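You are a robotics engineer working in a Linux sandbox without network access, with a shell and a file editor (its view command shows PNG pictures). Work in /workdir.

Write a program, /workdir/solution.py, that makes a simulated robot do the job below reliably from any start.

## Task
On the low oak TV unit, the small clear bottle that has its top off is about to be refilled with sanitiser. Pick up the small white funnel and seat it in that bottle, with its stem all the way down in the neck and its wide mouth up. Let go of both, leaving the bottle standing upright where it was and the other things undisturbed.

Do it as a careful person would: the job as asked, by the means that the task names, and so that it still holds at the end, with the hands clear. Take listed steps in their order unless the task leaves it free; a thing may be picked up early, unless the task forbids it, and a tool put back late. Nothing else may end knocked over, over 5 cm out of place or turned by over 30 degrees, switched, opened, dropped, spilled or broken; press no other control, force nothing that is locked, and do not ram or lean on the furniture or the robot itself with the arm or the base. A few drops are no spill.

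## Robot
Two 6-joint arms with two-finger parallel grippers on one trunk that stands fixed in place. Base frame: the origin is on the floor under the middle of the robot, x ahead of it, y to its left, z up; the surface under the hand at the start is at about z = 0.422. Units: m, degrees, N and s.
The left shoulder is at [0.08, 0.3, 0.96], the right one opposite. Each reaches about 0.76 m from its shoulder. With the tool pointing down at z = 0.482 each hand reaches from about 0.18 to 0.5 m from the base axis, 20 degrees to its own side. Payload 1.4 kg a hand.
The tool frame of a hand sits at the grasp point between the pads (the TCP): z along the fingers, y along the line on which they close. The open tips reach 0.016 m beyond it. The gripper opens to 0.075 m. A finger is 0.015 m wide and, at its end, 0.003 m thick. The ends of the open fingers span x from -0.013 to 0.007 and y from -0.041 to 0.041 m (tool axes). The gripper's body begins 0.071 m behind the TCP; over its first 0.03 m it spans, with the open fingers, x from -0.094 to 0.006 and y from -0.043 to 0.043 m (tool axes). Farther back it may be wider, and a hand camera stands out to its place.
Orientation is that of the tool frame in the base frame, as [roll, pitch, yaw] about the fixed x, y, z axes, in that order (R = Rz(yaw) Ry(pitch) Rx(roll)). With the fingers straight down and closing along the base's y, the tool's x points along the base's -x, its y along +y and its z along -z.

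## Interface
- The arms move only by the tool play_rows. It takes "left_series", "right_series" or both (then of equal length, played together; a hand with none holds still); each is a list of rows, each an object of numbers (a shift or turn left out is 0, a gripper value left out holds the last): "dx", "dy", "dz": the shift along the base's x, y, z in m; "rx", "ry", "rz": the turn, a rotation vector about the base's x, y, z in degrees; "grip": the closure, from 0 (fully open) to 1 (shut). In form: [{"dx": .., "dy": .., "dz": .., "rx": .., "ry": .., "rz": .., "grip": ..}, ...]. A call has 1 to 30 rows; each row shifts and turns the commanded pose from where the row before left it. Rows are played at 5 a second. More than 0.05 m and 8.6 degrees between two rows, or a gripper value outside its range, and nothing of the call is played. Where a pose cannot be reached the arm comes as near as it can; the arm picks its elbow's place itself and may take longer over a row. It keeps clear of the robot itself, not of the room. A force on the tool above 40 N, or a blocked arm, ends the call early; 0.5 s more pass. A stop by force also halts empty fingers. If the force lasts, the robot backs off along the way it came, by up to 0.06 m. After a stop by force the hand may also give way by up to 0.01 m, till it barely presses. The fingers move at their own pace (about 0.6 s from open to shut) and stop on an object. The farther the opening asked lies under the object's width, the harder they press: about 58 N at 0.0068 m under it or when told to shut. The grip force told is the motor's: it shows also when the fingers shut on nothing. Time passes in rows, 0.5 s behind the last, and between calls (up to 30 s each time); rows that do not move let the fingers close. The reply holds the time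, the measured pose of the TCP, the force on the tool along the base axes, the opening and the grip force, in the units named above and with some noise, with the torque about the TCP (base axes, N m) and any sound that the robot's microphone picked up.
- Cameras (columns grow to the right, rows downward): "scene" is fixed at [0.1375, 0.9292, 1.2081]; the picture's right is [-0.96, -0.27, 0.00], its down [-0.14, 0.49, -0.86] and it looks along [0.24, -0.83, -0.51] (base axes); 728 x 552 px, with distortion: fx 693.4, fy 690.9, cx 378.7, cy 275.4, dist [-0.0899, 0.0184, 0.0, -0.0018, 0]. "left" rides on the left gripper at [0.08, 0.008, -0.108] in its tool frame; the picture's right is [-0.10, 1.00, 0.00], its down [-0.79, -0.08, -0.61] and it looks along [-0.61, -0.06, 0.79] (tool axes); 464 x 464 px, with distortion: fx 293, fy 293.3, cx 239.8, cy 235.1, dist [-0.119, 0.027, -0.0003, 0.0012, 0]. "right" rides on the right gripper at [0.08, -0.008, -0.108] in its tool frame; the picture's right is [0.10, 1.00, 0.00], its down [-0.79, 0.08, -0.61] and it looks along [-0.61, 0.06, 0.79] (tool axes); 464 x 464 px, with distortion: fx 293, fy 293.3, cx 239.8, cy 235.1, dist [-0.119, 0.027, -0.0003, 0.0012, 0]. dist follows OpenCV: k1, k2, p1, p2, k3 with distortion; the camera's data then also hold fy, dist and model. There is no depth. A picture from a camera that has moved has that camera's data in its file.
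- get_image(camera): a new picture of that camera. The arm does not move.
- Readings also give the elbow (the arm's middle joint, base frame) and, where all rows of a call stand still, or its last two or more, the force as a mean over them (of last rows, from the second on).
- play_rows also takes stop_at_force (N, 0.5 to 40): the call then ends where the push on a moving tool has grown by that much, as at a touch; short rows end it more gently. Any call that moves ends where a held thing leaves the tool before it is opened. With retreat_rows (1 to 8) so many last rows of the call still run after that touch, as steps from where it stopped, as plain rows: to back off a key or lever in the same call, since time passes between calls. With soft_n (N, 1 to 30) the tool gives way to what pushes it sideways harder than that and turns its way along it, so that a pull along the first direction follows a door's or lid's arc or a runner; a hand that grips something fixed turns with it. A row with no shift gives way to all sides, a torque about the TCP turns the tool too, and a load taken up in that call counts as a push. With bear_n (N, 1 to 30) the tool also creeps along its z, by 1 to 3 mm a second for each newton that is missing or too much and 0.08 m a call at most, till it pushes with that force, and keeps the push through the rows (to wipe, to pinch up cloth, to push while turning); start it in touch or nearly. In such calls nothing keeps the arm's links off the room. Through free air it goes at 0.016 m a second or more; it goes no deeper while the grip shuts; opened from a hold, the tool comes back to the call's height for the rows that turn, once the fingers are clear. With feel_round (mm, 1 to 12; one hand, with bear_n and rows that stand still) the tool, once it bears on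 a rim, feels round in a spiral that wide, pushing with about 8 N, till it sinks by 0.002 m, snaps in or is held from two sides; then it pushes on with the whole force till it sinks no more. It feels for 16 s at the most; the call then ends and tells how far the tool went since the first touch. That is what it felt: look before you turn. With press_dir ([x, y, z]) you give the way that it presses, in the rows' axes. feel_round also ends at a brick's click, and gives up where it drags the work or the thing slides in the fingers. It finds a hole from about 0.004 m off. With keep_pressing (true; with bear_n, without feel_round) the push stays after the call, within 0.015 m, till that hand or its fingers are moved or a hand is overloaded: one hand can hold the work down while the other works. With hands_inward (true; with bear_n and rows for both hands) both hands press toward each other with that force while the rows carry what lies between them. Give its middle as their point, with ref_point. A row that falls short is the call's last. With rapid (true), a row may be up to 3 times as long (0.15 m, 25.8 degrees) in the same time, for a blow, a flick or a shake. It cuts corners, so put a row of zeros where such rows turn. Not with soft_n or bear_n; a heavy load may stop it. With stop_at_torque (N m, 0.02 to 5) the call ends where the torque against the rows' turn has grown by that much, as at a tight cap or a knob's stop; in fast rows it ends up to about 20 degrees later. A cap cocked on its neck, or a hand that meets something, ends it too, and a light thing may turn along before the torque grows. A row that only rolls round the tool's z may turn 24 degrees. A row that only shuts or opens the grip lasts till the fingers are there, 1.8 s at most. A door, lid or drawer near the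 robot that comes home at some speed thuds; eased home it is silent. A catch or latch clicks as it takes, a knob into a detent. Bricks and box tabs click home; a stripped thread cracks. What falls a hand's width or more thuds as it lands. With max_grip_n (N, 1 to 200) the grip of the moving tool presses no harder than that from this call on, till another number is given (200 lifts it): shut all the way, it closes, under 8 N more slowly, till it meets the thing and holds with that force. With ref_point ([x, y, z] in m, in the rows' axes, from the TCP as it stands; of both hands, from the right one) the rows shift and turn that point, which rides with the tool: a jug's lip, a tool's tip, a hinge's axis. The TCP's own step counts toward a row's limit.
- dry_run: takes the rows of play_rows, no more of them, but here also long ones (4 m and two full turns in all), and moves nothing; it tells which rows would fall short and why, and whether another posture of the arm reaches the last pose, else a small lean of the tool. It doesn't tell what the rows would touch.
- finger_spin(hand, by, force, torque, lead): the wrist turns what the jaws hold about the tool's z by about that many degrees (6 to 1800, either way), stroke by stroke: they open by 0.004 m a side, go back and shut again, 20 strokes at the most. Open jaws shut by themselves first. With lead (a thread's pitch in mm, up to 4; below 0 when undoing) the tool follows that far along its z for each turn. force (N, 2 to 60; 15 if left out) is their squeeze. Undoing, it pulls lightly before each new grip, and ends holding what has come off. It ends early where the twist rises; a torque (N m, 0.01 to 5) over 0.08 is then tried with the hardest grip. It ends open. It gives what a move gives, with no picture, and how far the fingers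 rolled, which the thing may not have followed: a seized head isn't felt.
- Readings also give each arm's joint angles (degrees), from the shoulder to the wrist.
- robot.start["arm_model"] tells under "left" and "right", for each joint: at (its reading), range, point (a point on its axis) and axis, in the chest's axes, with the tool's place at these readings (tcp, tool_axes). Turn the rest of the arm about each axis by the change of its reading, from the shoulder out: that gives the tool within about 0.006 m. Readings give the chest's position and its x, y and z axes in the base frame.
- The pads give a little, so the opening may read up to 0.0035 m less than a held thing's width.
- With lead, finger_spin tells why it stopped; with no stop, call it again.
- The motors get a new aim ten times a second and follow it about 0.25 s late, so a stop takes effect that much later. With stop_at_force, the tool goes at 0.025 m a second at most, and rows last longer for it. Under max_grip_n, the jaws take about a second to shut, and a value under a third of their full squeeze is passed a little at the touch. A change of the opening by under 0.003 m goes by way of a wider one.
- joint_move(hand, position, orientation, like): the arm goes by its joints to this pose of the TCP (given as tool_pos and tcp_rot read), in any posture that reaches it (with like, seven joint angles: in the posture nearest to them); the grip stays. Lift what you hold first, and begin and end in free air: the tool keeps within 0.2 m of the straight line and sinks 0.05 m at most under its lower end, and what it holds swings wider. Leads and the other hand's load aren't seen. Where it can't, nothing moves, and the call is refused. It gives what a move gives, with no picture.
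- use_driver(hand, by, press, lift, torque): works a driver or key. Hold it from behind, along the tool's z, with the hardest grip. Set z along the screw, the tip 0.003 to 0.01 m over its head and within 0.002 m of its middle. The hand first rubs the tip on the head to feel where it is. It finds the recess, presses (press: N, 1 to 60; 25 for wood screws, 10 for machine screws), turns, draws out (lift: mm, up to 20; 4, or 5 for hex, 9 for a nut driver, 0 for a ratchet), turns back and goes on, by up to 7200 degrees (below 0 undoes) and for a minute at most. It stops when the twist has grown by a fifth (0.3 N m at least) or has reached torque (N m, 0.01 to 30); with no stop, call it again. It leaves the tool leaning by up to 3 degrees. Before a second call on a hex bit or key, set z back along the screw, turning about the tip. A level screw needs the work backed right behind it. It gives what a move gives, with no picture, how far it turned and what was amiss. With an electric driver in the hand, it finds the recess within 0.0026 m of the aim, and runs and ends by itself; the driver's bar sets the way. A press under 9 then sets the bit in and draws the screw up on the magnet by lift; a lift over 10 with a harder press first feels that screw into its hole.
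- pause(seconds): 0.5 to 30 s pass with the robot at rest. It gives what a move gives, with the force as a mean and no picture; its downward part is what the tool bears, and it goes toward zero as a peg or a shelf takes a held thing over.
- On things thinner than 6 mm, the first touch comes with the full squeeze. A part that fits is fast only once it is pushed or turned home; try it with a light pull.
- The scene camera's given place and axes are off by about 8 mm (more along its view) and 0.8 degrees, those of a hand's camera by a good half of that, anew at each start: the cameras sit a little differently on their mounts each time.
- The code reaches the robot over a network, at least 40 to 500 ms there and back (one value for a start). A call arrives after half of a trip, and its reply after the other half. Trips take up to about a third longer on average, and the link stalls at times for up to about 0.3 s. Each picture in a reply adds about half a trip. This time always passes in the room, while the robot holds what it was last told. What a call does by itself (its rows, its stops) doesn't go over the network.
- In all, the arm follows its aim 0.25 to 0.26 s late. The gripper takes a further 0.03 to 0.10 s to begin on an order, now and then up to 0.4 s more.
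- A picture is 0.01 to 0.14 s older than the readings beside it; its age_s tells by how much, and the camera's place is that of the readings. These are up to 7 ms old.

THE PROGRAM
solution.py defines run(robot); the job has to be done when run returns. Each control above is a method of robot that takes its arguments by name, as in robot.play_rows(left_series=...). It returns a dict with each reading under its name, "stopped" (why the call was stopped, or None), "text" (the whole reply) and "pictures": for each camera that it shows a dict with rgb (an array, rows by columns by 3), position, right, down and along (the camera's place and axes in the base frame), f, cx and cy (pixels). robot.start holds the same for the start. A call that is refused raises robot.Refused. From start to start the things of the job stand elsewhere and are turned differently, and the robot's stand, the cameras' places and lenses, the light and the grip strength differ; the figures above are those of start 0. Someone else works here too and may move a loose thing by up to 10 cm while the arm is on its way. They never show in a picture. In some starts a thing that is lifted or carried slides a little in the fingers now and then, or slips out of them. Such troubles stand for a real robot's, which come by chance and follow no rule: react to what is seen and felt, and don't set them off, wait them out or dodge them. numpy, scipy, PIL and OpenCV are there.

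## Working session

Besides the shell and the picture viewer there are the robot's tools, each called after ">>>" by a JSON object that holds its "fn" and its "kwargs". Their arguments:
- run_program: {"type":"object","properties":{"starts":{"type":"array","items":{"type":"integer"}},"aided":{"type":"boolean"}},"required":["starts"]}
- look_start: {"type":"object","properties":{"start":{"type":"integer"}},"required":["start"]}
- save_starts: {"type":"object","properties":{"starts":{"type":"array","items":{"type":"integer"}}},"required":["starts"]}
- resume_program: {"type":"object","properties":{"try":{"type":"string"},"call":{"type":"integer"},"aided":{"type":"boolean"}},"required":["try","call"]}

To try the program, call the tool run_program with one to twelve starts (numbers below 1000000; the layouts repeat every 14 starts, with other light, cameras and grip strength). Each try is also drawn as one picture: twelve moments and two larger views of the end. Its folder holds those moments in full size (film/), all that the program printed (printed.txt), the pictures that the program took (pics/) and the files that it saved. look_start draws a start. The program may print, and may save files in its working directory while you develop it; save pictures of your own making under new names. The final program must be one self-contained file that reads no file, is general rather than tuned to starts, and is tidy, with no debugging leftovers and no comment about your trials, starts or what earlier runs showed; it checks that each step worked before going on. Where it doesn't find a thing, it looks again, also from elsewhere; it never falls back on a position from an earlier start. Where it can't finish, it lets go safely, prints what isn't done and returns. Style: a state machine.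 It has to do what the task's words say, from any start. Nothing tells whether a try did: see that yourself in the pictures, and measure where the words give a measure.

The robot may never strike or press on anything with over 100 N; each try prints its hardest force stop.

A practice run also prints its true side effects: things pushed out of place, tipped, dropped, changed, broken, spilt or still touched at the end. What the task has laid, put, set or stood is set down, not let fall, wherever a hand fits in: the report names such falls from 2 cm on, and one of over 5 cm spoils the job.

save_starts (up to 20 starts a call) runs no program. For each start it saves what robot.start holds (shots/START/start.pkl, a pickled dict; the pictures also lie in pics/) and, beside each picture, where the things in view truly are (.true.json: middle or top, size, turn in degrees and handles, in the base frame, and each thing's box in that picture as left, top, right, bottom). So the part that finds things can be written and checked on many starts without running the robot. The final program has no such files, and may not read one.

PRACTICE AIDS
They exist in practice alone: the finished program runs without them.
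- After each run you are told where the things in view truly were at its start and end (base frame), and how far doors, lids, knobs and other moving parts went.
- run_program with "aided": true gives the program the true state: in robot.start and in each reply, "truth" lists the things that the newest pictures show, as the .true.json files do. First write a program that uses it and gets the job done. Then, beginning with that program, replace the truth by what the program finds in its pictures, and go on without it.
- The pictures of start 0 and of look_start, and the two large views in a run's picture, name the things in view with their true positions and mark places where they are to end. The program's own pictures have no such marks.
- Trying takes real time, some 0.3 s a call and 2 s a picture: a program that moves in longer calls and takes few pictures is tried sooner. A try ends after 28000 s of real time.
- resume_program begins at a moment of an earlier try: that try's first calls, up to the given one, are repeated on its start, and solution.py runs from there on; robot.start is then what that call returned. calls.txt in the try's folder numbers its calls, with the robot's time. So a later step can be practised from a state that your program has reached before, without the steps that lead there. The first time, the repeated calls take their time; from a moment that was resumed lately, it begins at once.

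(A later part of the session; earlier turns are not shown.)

```bash
cd /workdir; cat src/d_arm.py src/e_room.py src/f_plan.py
```

```text
# ---------------------------------------------------------------- the arms

GRIP_FORCE = 6
ROW_TIME = 0.2

# One finger in the tool frame, in mm, with y counted outward from its pad.
FINGER_EDGES = (
    [(-4.2, 0, 15), (-9.7, 0, 9), (-16.9, 0, 0), (-23, 0, -9), (-29.2, 0, -19), (-35.2, 0, -28)],
    [(7, 4.5, 13), (7, 6, 5), (7, 7.5, -5), (7, 10.7, -15), (7, 15, -25), (7, 19.1, -35)],
)
FINGER_HULL = np.array([(7, 0, 16), (-5, 0, 16), (7, 4, 15), (7, 0, -62), (7, 28, -62), (-55, 0, -62)]) / 1000
FINGER_FRAME = np.vstack([FINGER_HULL[:3] * 1000] + [along_lines(chain, 4)[0] for chain in (
    [(7, 0, -62), (7, 0, 16), (-5, 0, 16), (-35, 0, -28), (-60, 0, -50), (-94, 0, -60), (-94, 20, -60),
     (-40, 35, -62), (7, 35, -62), (7, 17, -30), (7, 4, 15)],
    [(-40, 35, -62), (-20, 12, -20)])]) / 1000
# Balls (x, y, z, radius) round the gripper's body, its shaft, and the camera on its stalk.
HAND_BALLS = np.array(
    [(x, y, -86, 17) for x in (-8, -43, -80) for y in (-30, 0, 30)]
    + [(-43, 0, z, 31) for z in (-120, -150, -180)]
    + [(x, 0, -126, 9) for x in (0, 20, 40, 60)] + [(86, 0, -116, 24)]) / 1000


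def both_fingers(points, gap):
    moved = points + np.multiply.outer(gap, [[0, 0.5, 0]])
    return np.stack([moved, moved * [1, -1, 1]], -3)


class Stopped(Exception):
    """A move was refused or ended early by the robot."""


class Arm:
    """One arm: its kinematics, and moves that allow for the friction in its joints.

    Joint angles here are: bearing, upper arm from the vertical, elbow's bend, wrist's bend,
    wrist's side bend and roll. Tool axes are the true ones, which differ from those read by `skew`.
    """

    USUAL_LAG = np.radians([0.1, 0.75, 0.3, 0.45, 0.2, 0.3])  # a joint stops this far short of its aim

    def __init__(self, robot, name):
        self.robot, self.name = robot, name
        model = robot.start["arm_model"][name]
        moving = [0, 1, 3, 4, 5, 6]
        chest = np.array(robot.start["chest position"])
        points, tcp = np.array(model["point"])[moving] + chest, np.array(model["tcp"]) + chest
        tool = Rotation.from_matrix(np.array(model["tool_axes"]).T).as_matrix()
        wrist = points[5] + tool[:, 2] * ((points[4] - points[5]) @ tool[:, 2])
        self.base = at_height(points[0], points[1, 2])
        self.links = length(np.diff([self.base, *points[1:4], wrist], axis=0))
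        self.wrist = (wrist - tcp) @ tool
        self.skew = np.eye(3)
        at = self.solve(tcp, tool)[0]
        signs = np.sign(dot(self.chain(at)[3], np.array(model["axis"])[moving]))
        spans = np.radians(np.array(model["range"]) - np.array(model["at"])[:, None])[moving]
        self.limits = np.sort(at[:, None] + signs[:, None] * spans).T
        self.lag = np.array([-self.USUAL_LAG, self.USUAL_LAG])
        self.mount = None  # how far the camera sits from its given place, in the tool frame
        self.finger_views = []
        self.read(robot.start)
        self.aim = self.joints
        view = View(robot.start["pictures"][name])
        self.camera_pos, self.camera_axes = (view.pos - self.pos) @ self.read_rot, self.read_rot.T @ view.axes

    def read(self, reply):
        self.pos = np.array(reply[self.name + "_tool_pos"], float)
        self.read_rot = Rotation.from_euler("xyz", reply[self.name + "_tcp_rot"], degrees=True).as_matrix()
        self.gap = reply[self.name + "_finger_gap"]

    @property
    def rot(self):
        return self.read_rot @ self.skew

    @property
    def joints(self):
        return self.solve(self.pos, self.rot)[0]

    def to_tool(self, pose):
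        return Pose((pose.pos - self.pos) @ self.rot, pose.axis @ self.rot)

    def from_tool(self, pose):
        return Pose(self.pos + self.rot @ pose.pos, self.rot @ pose.axis)

    def solve(self, pos, rot):
        """Joint angles for tool poses, and the reach that is left at each."""
        rot = rot @ self.skew.T
        wrist = pos + rot @ self.wrist - self.base
        around = np.arctan2(wrist[..., 1], wrist[..., 0])
        ahead, side = bearing(around), bearing(around + np.pi / 2)
        z = rot[..., 2]
        pitch = np.arctan2(dot(z, ahead), z[..., 2]) % (2 * np.pi)
        side_bend = np.arcsin(np.clip(dot(z, side), -1, 1))
        level_y = unit(side - z * dot(z, side)[..., None])
        roll = np.arctan2(dot(np.cross(level_y, rot[..., 1]), z), dot(level_y, rot[..., 1]))
        offset, upper, fore, last = self.links
        out = dot(wrist, ahead) - offset - last * np.sin(pitch)
        rise = wrist[..., 2] - last * np.cos(pitch)
        span = np.hypot(out, rise)
        elbow = np.arccos(np.clip((span ** 2 - upper ** 2 - fore ** 2) / (2 * upper * fore), -1, 1))
        shoulder = np.arctan2(out, rise) - np.arctan2(fore * np.sin(elbow), upper + fore * np.cos(elbow))
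        joints = np.stack([around, shoulder, elbow, pitch - shoulder - elbow, side_bend, roll], -1)
        return joints, upper + fore - span

    def chain(self, joints):
        """Tool position and axes as they would be read, then the joints' places and axes."""
        around, shoulder, elbow, bend, side_bend, roll = np.moveaxis(joints, -1, 0)[..., None]
        ahead, side = bearing(around[..., 0]), bearing(around[..., 0] + np.pi / 2)
        places = [self.base + 0 * ahead]
        for link, pitch in zip(self.links, (np.pi / 2, shoulder, shoulder + elbow, shoulder + elbow + bend)):
            way = ahead * np.sin(pitch) + UP * np.cos(pitch)
            places.append(places[-1] + link * way)
        z = way * np.cos(side_bend) + side * np.sin(side_bend)
        level_y = side * np.cos(side_bend) - way * np.sin(side_bend)
        y = level_y * np.cos(roll) + np.cross(z, level_y) * np.sin(roll)
        rot = np.stack([np.cross(y, z), y, z], -1)
        axes = [UP + 0 * ahead, side, side, side, np.cross(way, side), z]
        return places[-1] - rot @ self.wrist, rot, np.stack(places + places[-1:], -2), np.stack(axes, -2)

    def can_take(self, joints, spare):
        margin = np.radians(4)
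        return (spare > 0.002) & np.all((joints > self.limits[0] + margin) & (joints < self.limits[1] - margin), -1)

    def balls(self, joints, gap, held=None):
        """Centres and radii of balls that cover the fingers, the hand, a held funnel and the forearm."""
        pos, rot, places, axes = self.chain(joints)
        fingers = both_fingers(FINGER_FRAME, gap + np.zeros(len(pos))).reshape(len(pos), -1, 3)
        solid = np.vstack([HAND_BALLS] + ([np.r_[held.pos - 0.018 * held.axis, 0.03]] if held else []))
        hand = [pos[:, None] + part @ np.swapaxes(rot @ self.skew, 1, 2) for part in (fingers, solid[:, :3])]
        elbow, bend, wrist = (places[:, k] for k in (2, 3, 4))
        motor = wrist - 0.058 * axes[:, 4]
        links = [motor, (motor + bend) / 2] + [bend + (elbow - bend) * share for share in (0, 0.2, 0.4, 0.6)]
        radii = np.r_[np.zeros(fingers.shape[1]), solid[:, 3], np.full(len(links), 0.045)]
        return np.concatenate(hand + [np.stack(links, 1)], 1), radii

    def line(self, pos, rot, start=None):
        """Joint angles along a straight move, and whether the arm can make it."""
        start_pos, start_rot = start or (self.pos, self.rot)
        shares = np.linspace(0, 1, 9)[:, None]
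        rots = turn(shares * Rotation.from_matrix(rot @ start_rot.T).as_rotvec()) @ start_rot
        joints, spare = self.solve(start_pos + shares * (pos - start_pos), rots)
        return joints, self.can_take(joints, spare)[1:].all()

    def play(self, rows, **options):
        for first in range(0, len(rows), 30):
            try:
                reply = self.robot.play_rows(**{self.name + "_series": rows[first:first + 30]}, **options)
            except self.robot.Refused as refusal:
                self.aim = self.joints
                raise Stopped(str(refusal)) from refusal
            self.read(reply)
            if reply["stopped"]:
                self.aim = self.joints
                raise Stopped(reply["stopped"])

    def follow(self, path, speed):
        """Move along a path of joint angles, aiming each joint ahead by what it will lag."""
        path = np.vstack([self.joints, path])
        pos, rot = self.chain(path)[:2]
        turned = Rotation.from_matrix(rot[1:] @ np.swapaxes(rot[:-1], -1, -2)).magnitude()
        times = np.r_[0, np.cumsum(np.maximum(length(np.diff(pos, axis=0)) / speed, turned / np.radians(25)))]
        moments = np.linspace(0, times[-1], 2 + int(times[-1] / ROW_TIME))
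        steps = np.column_stack([np.interp(moments, times, angles) for angles in path.T])
        aims, lead = [self.aim], self.aim - self.joints
        for before, after in zip(steps, steps[1:]):
            lead = np.clip(lead + np.clip(6 * (after - before), -self.USUAL_LAG * 2, self.USUAL_LAG * 2), *self.lag)
            aims.append(after + lead)
        pos, rot = self.chain(np.array(aims))[:2]
        turns = Rotation.from_matrix(rot[1:] @ np.swapaxes(rot[:-1], -1, -2)).as_rotvec(degrees=True)
        rows = [dict(zip(("dx", "dy", "dz", "rx", "ry", "rz"), row))
                for row in np.hstack([np.diff(pos, axis=0), turns]).tolist()]
        self.aim = aims[-1]
        self.play(rows + [{"dx": 0.0}] * 2)
        trace("follow", move=self.chain(path[-1])[0] - self.chain(path[0])[0], miss=self.pos - self.chain(path[-1])[0], jm=np.degrees(self.joints - path[-1]) / 1000, lag=np.degrees(self.aim - self.joints) / 1000)
        pressed = (lead == self.lag) & (np.abs(steps[-1] - steps[-2]) > 1e-4)
        self.lag += 0.6 * pressed * (self.aim - self.joints - self.lag)
        self.lag = np.clip(self.lag, np.outer([-2.5, 0], self.USUAL_LAG), np.outer([0, 2.5], self.USUAL_LAG))
        self.aim = self.joints + np.clip(self.aim - self.joints, -4 * self.USUAL_LAG, 4 * self.USUAL_LAG)

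    def move(self, pos, rot=None, speed=0.04):
        path, possible = self.line(pos, self.rot if rot is None else rot)
        if possible:
            self.follow(path, speed)
        return possible

    def trim(self, point, target, ways, tolerance=0.0007):
        """Bring a point that rides with the tool to a target, along two ways, by the wrist, which sticks least."""
        local = (point - self.pos) @ self.rot
        for _ in range(5):
            point = self.pos + self.rot @ local
            miss = (target - point) @ ways
            if length(miss) < tolerance:
                break
            places, axes = self.chain(self.joints)[2:]
            reach = np.cross(axes[3:5], point - places[3:5]) @ ways
            change = np.linalg.solve(reach @ reach.T + 4e-4 * np.eye(2), reach @ miss)
            self.follow(self.joints + np.r_[0, 0, 0, change, 0], 0.02)

    def set_fingers(self, gap):
        self.play([{"grip": 1 - gap / OPEN_GAP}] + [{"dx": 0.0}] * 3, max_grip_n=GRIP_FORCE)

    def holds_something(self):
        self.play([{"dx": 0.0}] * 5)
        return self.gap > 0.0015

    def look(self):
        """A picture from this hand, with the camera put where it truly is and the hand blanked."""
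        view = View(self.robot.get_image(camera=self.name)["pictures"][self.name])
        self.read_rot = view.axes @ self.camera_axes.T
        self.pos = view.pos - self.read_rot @ self.camera_pos
        view.pos, view.axes = self.camera_pos, self.camera_axes
        if self.gap > 0.06 and len(self.finger_views) < 4:
            self.finger_views.append(finger_scores(view, self.gap))
            scores = np.sum(self.finger_views, axis=0)
            self.mount = MOUNT_SHIFTS[scores > scores.max() - 0.01 * len(self.finger_views)].mean(axis=0)
        view.pos = view.pos + self.mount
        for finger in both_fingers(FINGER_HULL, self.gap):
            view.blank(finger)
        view.blank(lattice([0.007, -0.06], [-0.075, 0.075], [-0.062, -0.1]))
        view.pos, view.axes = self.pos + self.rot @ view.pos, self.rot @ view.axes
        return view

    def level(self, view, seen, true=UP):
        """Correct the tool's axes and the view by a seen direction whose true one is known."""
        fix = turn(turn_onto(seen, true)) if degrees_between(seen, true) < 10 else np.eye(3)
        self.skew = self.read_rot.T @ fix @ self.rot
        view.pos, view.axes = self.pos + fix @ (view.pos - self.pos), fix @ view.axes
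        return lambda pose: Pose(self.pos + fix @ (pose.pos - self.pos), fix @ pose.axis)


MOUNT_SHIFTS = lattice(np.arange(-10, 10.1, 1), np.arange(-8, 8.1, 0.5), np.arange(-13, 13.1, 1)) / 1000


def finger_scores(view, gap):
    """How well the fingers' edges fit a picture, given in the tool frame, for each shift of the camera."""
    brightness = view.rgb.mean(axis=2)
    scores = 0
    for edge, outward in zip(FINGER_EDGES, (-1, 1)):
        for points, side in zip(both_fingers(along_lines(edge, 2)[0] / 1000, gap), (1, -1)):
            pixels = view.project(points - MOUNT_SHIFTS[:, None])
            across = unit(view.project(points + [0, 0.001 * side * outward, 0]) - view.project(points))
            inner, outer = sample(view.rgb, pixels - across), sample(view.rgb, pixels + across)
            dark = (sample(brightness, pixels - 4 * across) < 90) & (sample(view.wood, pixels - 4 * across) < 0.5)
            contrast = length(outer - inner)
            scores += (dark * contrast / (contrast + 25)).mean(axis=1) / 4
    return scores - 0.01 * dot(MOUNT_SHIFTS, MOUNT_SHIFTS) / 0.006 ** 2


# ---------------------------------------------------------------- the room

Sighting = namedtuple("Sighting", "kind score pose picture")
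Post = namedtuple("Post", "top radius")  # an upright cylinder that is to be kept clear of

STANCES = [STANDING, UPSIDE_DOWN] + [lying(angle) for angle in np.arange(24) * np.pi / 12]
PINK = 0.033  # a bottle whose top is pinker than this has its cap on


def sightings(view, picture):
    found = {"funnel": scan(view, FUNNEL, STANCES), "bottle": scan(view, BOTTLE, [BOTTLE_STANDING]),
             "pump": scan_pump(view)}
    return [Sighting(kind, score, pose, picture) for kind in found for score, pose in found[kind][:5]]


def register(seen, count):
    """How far each picture's things lie from their mean place, since no camera is quite true."""
    base = np.bincount([s.picture for s in seen], [s.score ** 3 for s in seen], count).argmax()
    shifts, weights = np.zeros((count, 3)), np.zeros(count)
    for picture in range(count):
        pairs = [(a, b) for a in seen for b in seen if (a.picture, b.picture, a.kind) == (picture, base, b.kind)]
        if pairs:
            gaps = np.array([a.pose.pos - b.pose.pos for a, b in pairs]) * LEVEL
            trust = np.array([a.score * b.score for a, b in pairs]) * np.exp(-(length(gaps) / 0.055) ** 2)
            votes = trust * np.exp(-(length(gaps[:, None] - gaps) / 0.015) ** 2)
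            votes = votes[votes.sum(axis=1).argmax()]
            if votes.sum() > 0.15:
                shifts[picture], weights[picture] = votes @ gaps / votes.sum(), min(votes.sum(), 1.0)
    return shifts - weights @ shifts / max(weights.sum(), 1e-6)


class Room:
    """What stands on the table, put together from several pictures."""

    def __init__(self, views):
        seen = [s for picture, view in enumerate(views) for s in sightings(view, picture)]
        shifts = register(seen, len(views))
        self.wall = find_wall(list(zip(views, shifts)))
        self.funnel, self.bottle, self.posts = None, None, []
        taken = []
        for group in self._group(seen, shifts):
            kind, axis = group[0].kind, unit(np.sum([s.pose.axis for s in group], axis=0))
            pos = np.mean([s.pose.pos - shifts[s.picture] for s in group], axis=0)
            if any(length((pos - other) * LEVEL) < 0.028 for other in taken):
                continue
            taken.append(pos)
            if kind == "pump":
                self.posts += [Post(at_height(pos, TABLE_Z + 0.2), 0.045), Post(at_height(pos, TABLE_Z + 0.25), 0.035)]
            elif kind == "funnel":
                self.funnel = self.funnel or Pose(at_height(pos, group[0].pose.pos[2]), axis)
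            else:
                pinkness = [cap_pinkness(views[s.picture], s.pose) for s in group]
                if self.bottle is None and np.median([p for p in pinkness if p is not None] or [1]) < PINK:
                    self.bottle = Pose(pos, UP)
                else:
                    self.posts.append(Post(pos + UP * 0.033, 0.018))

    @staticmethod
    def _group(seen, shifts):
        """Sightings of one thing from different sides, the surest things first."""
        groups = []
        for s in sorted(seen, key=lambda s: -s.score):
            for group in groups:
                apart = s.pose.pos - shifts[s.picture] - group[0].pose.pos + shifts[group[0].picture]
                if s.kind == group[0].kind and length(apart) < 0.022 and s.pose.axis @ group[0].pose.axis > 0.85:
                    group.append(s)
                    break
            else:
                groups.append([s])
        sure = [group for group in groups if len(group) > 1 and group[0].score > 0.62]
        return sorted(sure, key=lambda group: -sum(s.score - 0.5 for s in group))

    def shift(self, by):
        by = by * LEVEL
        self.posts = [Post(top + by, radius) for top, radius in self.posts]
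        self.bottle = self.bottle and Pose(self.bottle.pos + by, self.bottle.axis)
        self.wall = self.wall and (self.wall[0], self.wall[1] + self.wall[0] @ by)

    def clearance(self, centres, radii, spare_bottle=True):
        """The least gap between each set of balls and the wall, the trunk and the things."""
        x, z = centres[..., 0], centres[..., 2]
        gaps = [np.maximum(x - 0.14, np.abs(z - 0.86) - 0.07), length(centres * LEVEL) - 0.11]
        if self.wall:
            gaps.append(self.wall[1] - centres @ self.wall[0])
        for top, radius in self.posts + [Post(self.bottle.pos, 0.016)] * bool(spare_bottle and self.bottle):
            beside, above = length((centres - top) * LEVEL) - radius, z - top[2]
            gaps.append(np.hypot(np.maximum(beside, 0), np.maximum(above, 0)))
        return (np.min(gaps, axis=0) - radii).min(axis=-1)


# ---------------------------------------------------------------- grips and plans

SPINS = np.radians(np.arange(0, 360, 4.0))
STAND_OFF = 0.085  # from a place of work to where the hand first looks at it
FINGER_LINE = unit(np.array([0.3, 0.0, 0.95]))  # the way the fingers point, in the tool frame
WALL_SLOPE = np.radians(32)  # of the funnel's wall near the rim, from its axis
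STOP_COST = 10  # what putting the funnel down on the way weighs against awkward poses

# A way to hold the funnel: its pose in the tool frame, the fingers' opening round it, and what speaks against it.
Grip = namedtuple("Grip", "hold opening cost seats")
Leg = namedtuple("Leg", "arm grip target")  # an arm grips the funnel so and takes it there


def across_rim(slant, depth, cost):
    """Both fingers outside the rim, so far beyond it and leaning so far from the funnel's axis."""
    middle = np.array([0.001, 0.0, 0.016]) - depth * FINGER_LINE
    return Grip(Pose(middle, np.array([-np.sin(slant), 0.0, -np.cos(slant)])), 0.061, cost, True)


def on_wall(slant, side):
    """One finger in the mouth and one outside, leaning so far along the wall."""
    down_wall, outward = np.array([np.sin(slant), 0.0, np.cos(slant)]), np.array([0.0, side, 0.0])
    sine, cosine = np.sin(WALL_SLOPE), np.cos(WALL_SLOPE)
    middle = np.array([0.001, 0.0, 0.016]) - 0.011 * FINGER_LINE - FUNNEL_RADIUS * (cosine * outward - sine * down_wall)
    return Grip(Pose(middle, -cosine * down_wall - sine * outward), 0.022, 3 + (slant - 0.3) ** 2 * 4, True)


def on_stem(slant):
    """Both fingertips on the stem."""
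    axis = np.array([-np.sin(slant), 0.0, -np.cos(slant)])
    return Grip(Pose(np.array([0.001, 0.0, 0.016]) - 0.0045 * FINGER_LINE + 0.035 * axis, axis), 0.019, 4, False)


GRIPS = ([across_rim(slant, 0.014, 0) for slant in np.radians(np.arange(10, 62, 4))]
         + [across_rim(slant, 0.008, 1.5) for slant in np.radians(np.arange(-30, 135, 6))]
         + [on_wall(slant, side) for slant in np.radians(np.arange(-12, 50, 10)) for side in (1, -1)]
         + [on_stem(slant) for slant in np.radians(np.arange(100, 285, 12))])


def seated_in(bottle):
    return Pose(bottle.pos + bottle.axis * SEAT, bottle.axis)


def on_table(funnel):
    return funnel.pos[2] < TABLE_Z + BOTTLE_HEIGHT - 0.015


def way_out(rot):
    """The direction in which the hand leaves a place: between straight up and straight back."""
    return unit(UP - rot[..., 2])


def tool_poses(room, arm, grips, target, spins=SPINS):
    """For each grip, the tool's poses round the axis of a funnel at the target, and how awkward each is."""
    frames = np.array([frame_along(grip.hold.axis).T for grip in grips])
    rots = frame_along(target.axis) @ turn(spins[:, None] * UP) @ frames[:, None]
    pos = target.pos - np.einsum("gsij,gj->gsi", rots, [grip.hold.pos for grip in grips])
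    openings = np.array([[grip.opening] for grip in grips])
    upward = rots[..., 2, :]
    fingers = (upward * [1, 0, 1]) @ FINGER_FRAME.T - np.abs(upward[..., 1:2]) * (FINGER_FRAME[:, 1] + openings[..., None] / 2)
    body = upward @ HAND_BALLS[:, :3].T - HAND_BALLS[:, 3] - 0.008
    over_table = pos[..., 2] + np.minimum(fingers.min(axis=-1), body.min(axis=-1)) - TABLE_Z
    camera_rise = np.degrees(np.arcsin(unit(pos + rots @ arm.camera_pos - target.pos)[..., 2]))
    able = (over_table > 0) & (upward[..., 2] < -0.3)
    if not on_table(target):
        able &= (camera_rise > -5) & (camera_rise < 55) & np.array([[grip.seats] for grip in grips])
    joints, spare = arm.solve(pos[able], rots[able])
    back_joints, back_spare = arm.solve(pos[able] + STAND_OFF * way_out(rots[able]), rots[able])
    reached = arm.can_take(joints, spare) & arm.can_take(back_joints, back_spare)
    able[able] = reached
    costs = np.full(able.shape, np.inf)
    if able.any():
        joints, spare, rise = joints[reached], spare[reached], camera_rise[able]
        gap = np.minimum(room.clearance(*arm.balls(joints, openings[np.nonzero(able)[0], 0]), on_table(target)),
                         room.clearance(*arm.balls(back_joints[reached], OPEN_GAP)) + 0.005)
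        wants = [(0.035 - spare) / 0.015, (0.05 - gap) / 0.016, (0.012 - over_table[able]) / 0.005,
                 np.abs(joints[:, 4]) / 0.8, np.abs(joints[:, 5]) / 2, (15 - rise) / 15,
                 (rise - 30) / 20 * (not on_table(target))]
        costs[able] = np.where(gap > 0.008, np.sum(np.maximum(wants, 0) ** 2, axis=0), np.inf)
    return pos, rots, costs


def best_pose(room, arm, grip, target):
    """The least awkward tool pose for the target, or None."""
    pos, rots, costs = (values[0] for values in tool_poses(room, arm, [grip], target))
    return (pos[costs.argmin()], rots[costs.argmin()]) if np.isfinite(costs.min()) else None


def resting_places(room):
    """Ways to put the funnel down on the table, clear of the things and of the front edge."""
    away, wall = room.wall
    along = np.cross(UP, away)
    things = np.array([post.top for post in room.posts] + [room.bottle.pos]) * LEVEL
    spots = lattice(wall - TABLE_DEPTH + np.array([0.07, 0.105, 0.14]),
                    np.arange((things @ along).min() + 0.04, (things @ along).max() + 0.02, 0.035)) @ [away, along]
    spots = spots[length(spots[:, None] - things).min(axis=1) > 0.07]
    stances = [STANDING] + [lying(angle) for angle in np.arange(12) * np.pi / 6]
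    return [Pose(spot + stance.pos + 0.02 * stance.axis * LEVEL, stance.axis) for spot in spots for stance in stances]


def tipped(place):
    """The funnel on its rim, turned up just so far that it will roll over into the lying pose."""
    dip = np.radians(18)
    return Pose(at_height(place.pos, TABLE_Z + FUNNEL_RADIUS * np.cos(dip)),
                unit(place.axis * LEVEL) * np.cos(dip) - UP * np.sin(dip))


def plan(room, arms, first_arm=None, holding=None):
    """The first leg of the easiest way to the bottle, with stops on the table where no grip serves both ends."""
    options = [(arm, grip) for arm in arms for grip in GRIPS]
    dislike = np.array([grip.cost for _, grip in options])

    def costs(target):
        return np.concatenate([tool_poses(room, arm, GRIPS, target, SPINS[::2])[2].min(axis=1) for arm in arms])

    if holding:
        firsts, at_start = [(first_arm, holding)], np.zeros(1)
    else:
        firsts = options
        at_start = dislike + costs(room.funnel) + [0 if first_arm in (arm, None) else np.inf for arm, _ in options]
    if at_start.min() == np.inf:
        return None

    def first_leg(target, at_target):
        return at_start + (tool_poses(room, first_arm, [holding], target)[2].min() if holding else at_target)

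    targets = [seated_in(room.bottle)]
    table = [costs(targets[0])]
    if first_leg(targets[0], table[0]).min() > STOP_COST + at_start.min() + table[0].min() + 2:
        targets += resting_places(room)
        table += [costs(target) for target in targets[1:]]
    table = np.array(table)
    legs = (dislike + table[:, None] + table).min(axis=-1) + STOP_COST
    rest = np.r_[0, np.full(len(targets) - 1, np.inf)]
    for _ in range(3):
        rest = np.minimum(rest, (legs + rest).min(axis=1))
    ends = list(zip(targets, table, rest))
    if not holding.seats if holding else room.funnel.axis[2] < 0:
        ends += [(tipped(place), costs(tipped(place)), cost) for place, _, cost in ends if place.axis[2] < 0.8]
    total = np.array([first_leg(target, at_target) + cost for target, at_target, cost in ends])
    end, option = np.unravel_index(total.argmin(), total.shape)
    trace("cost", total=round(total.min(), 1), rest=round(ends[end][2], 1))
    return Leg(*firsts[option], ends[end][0]) if np.isfinite(total.min()) else None
```

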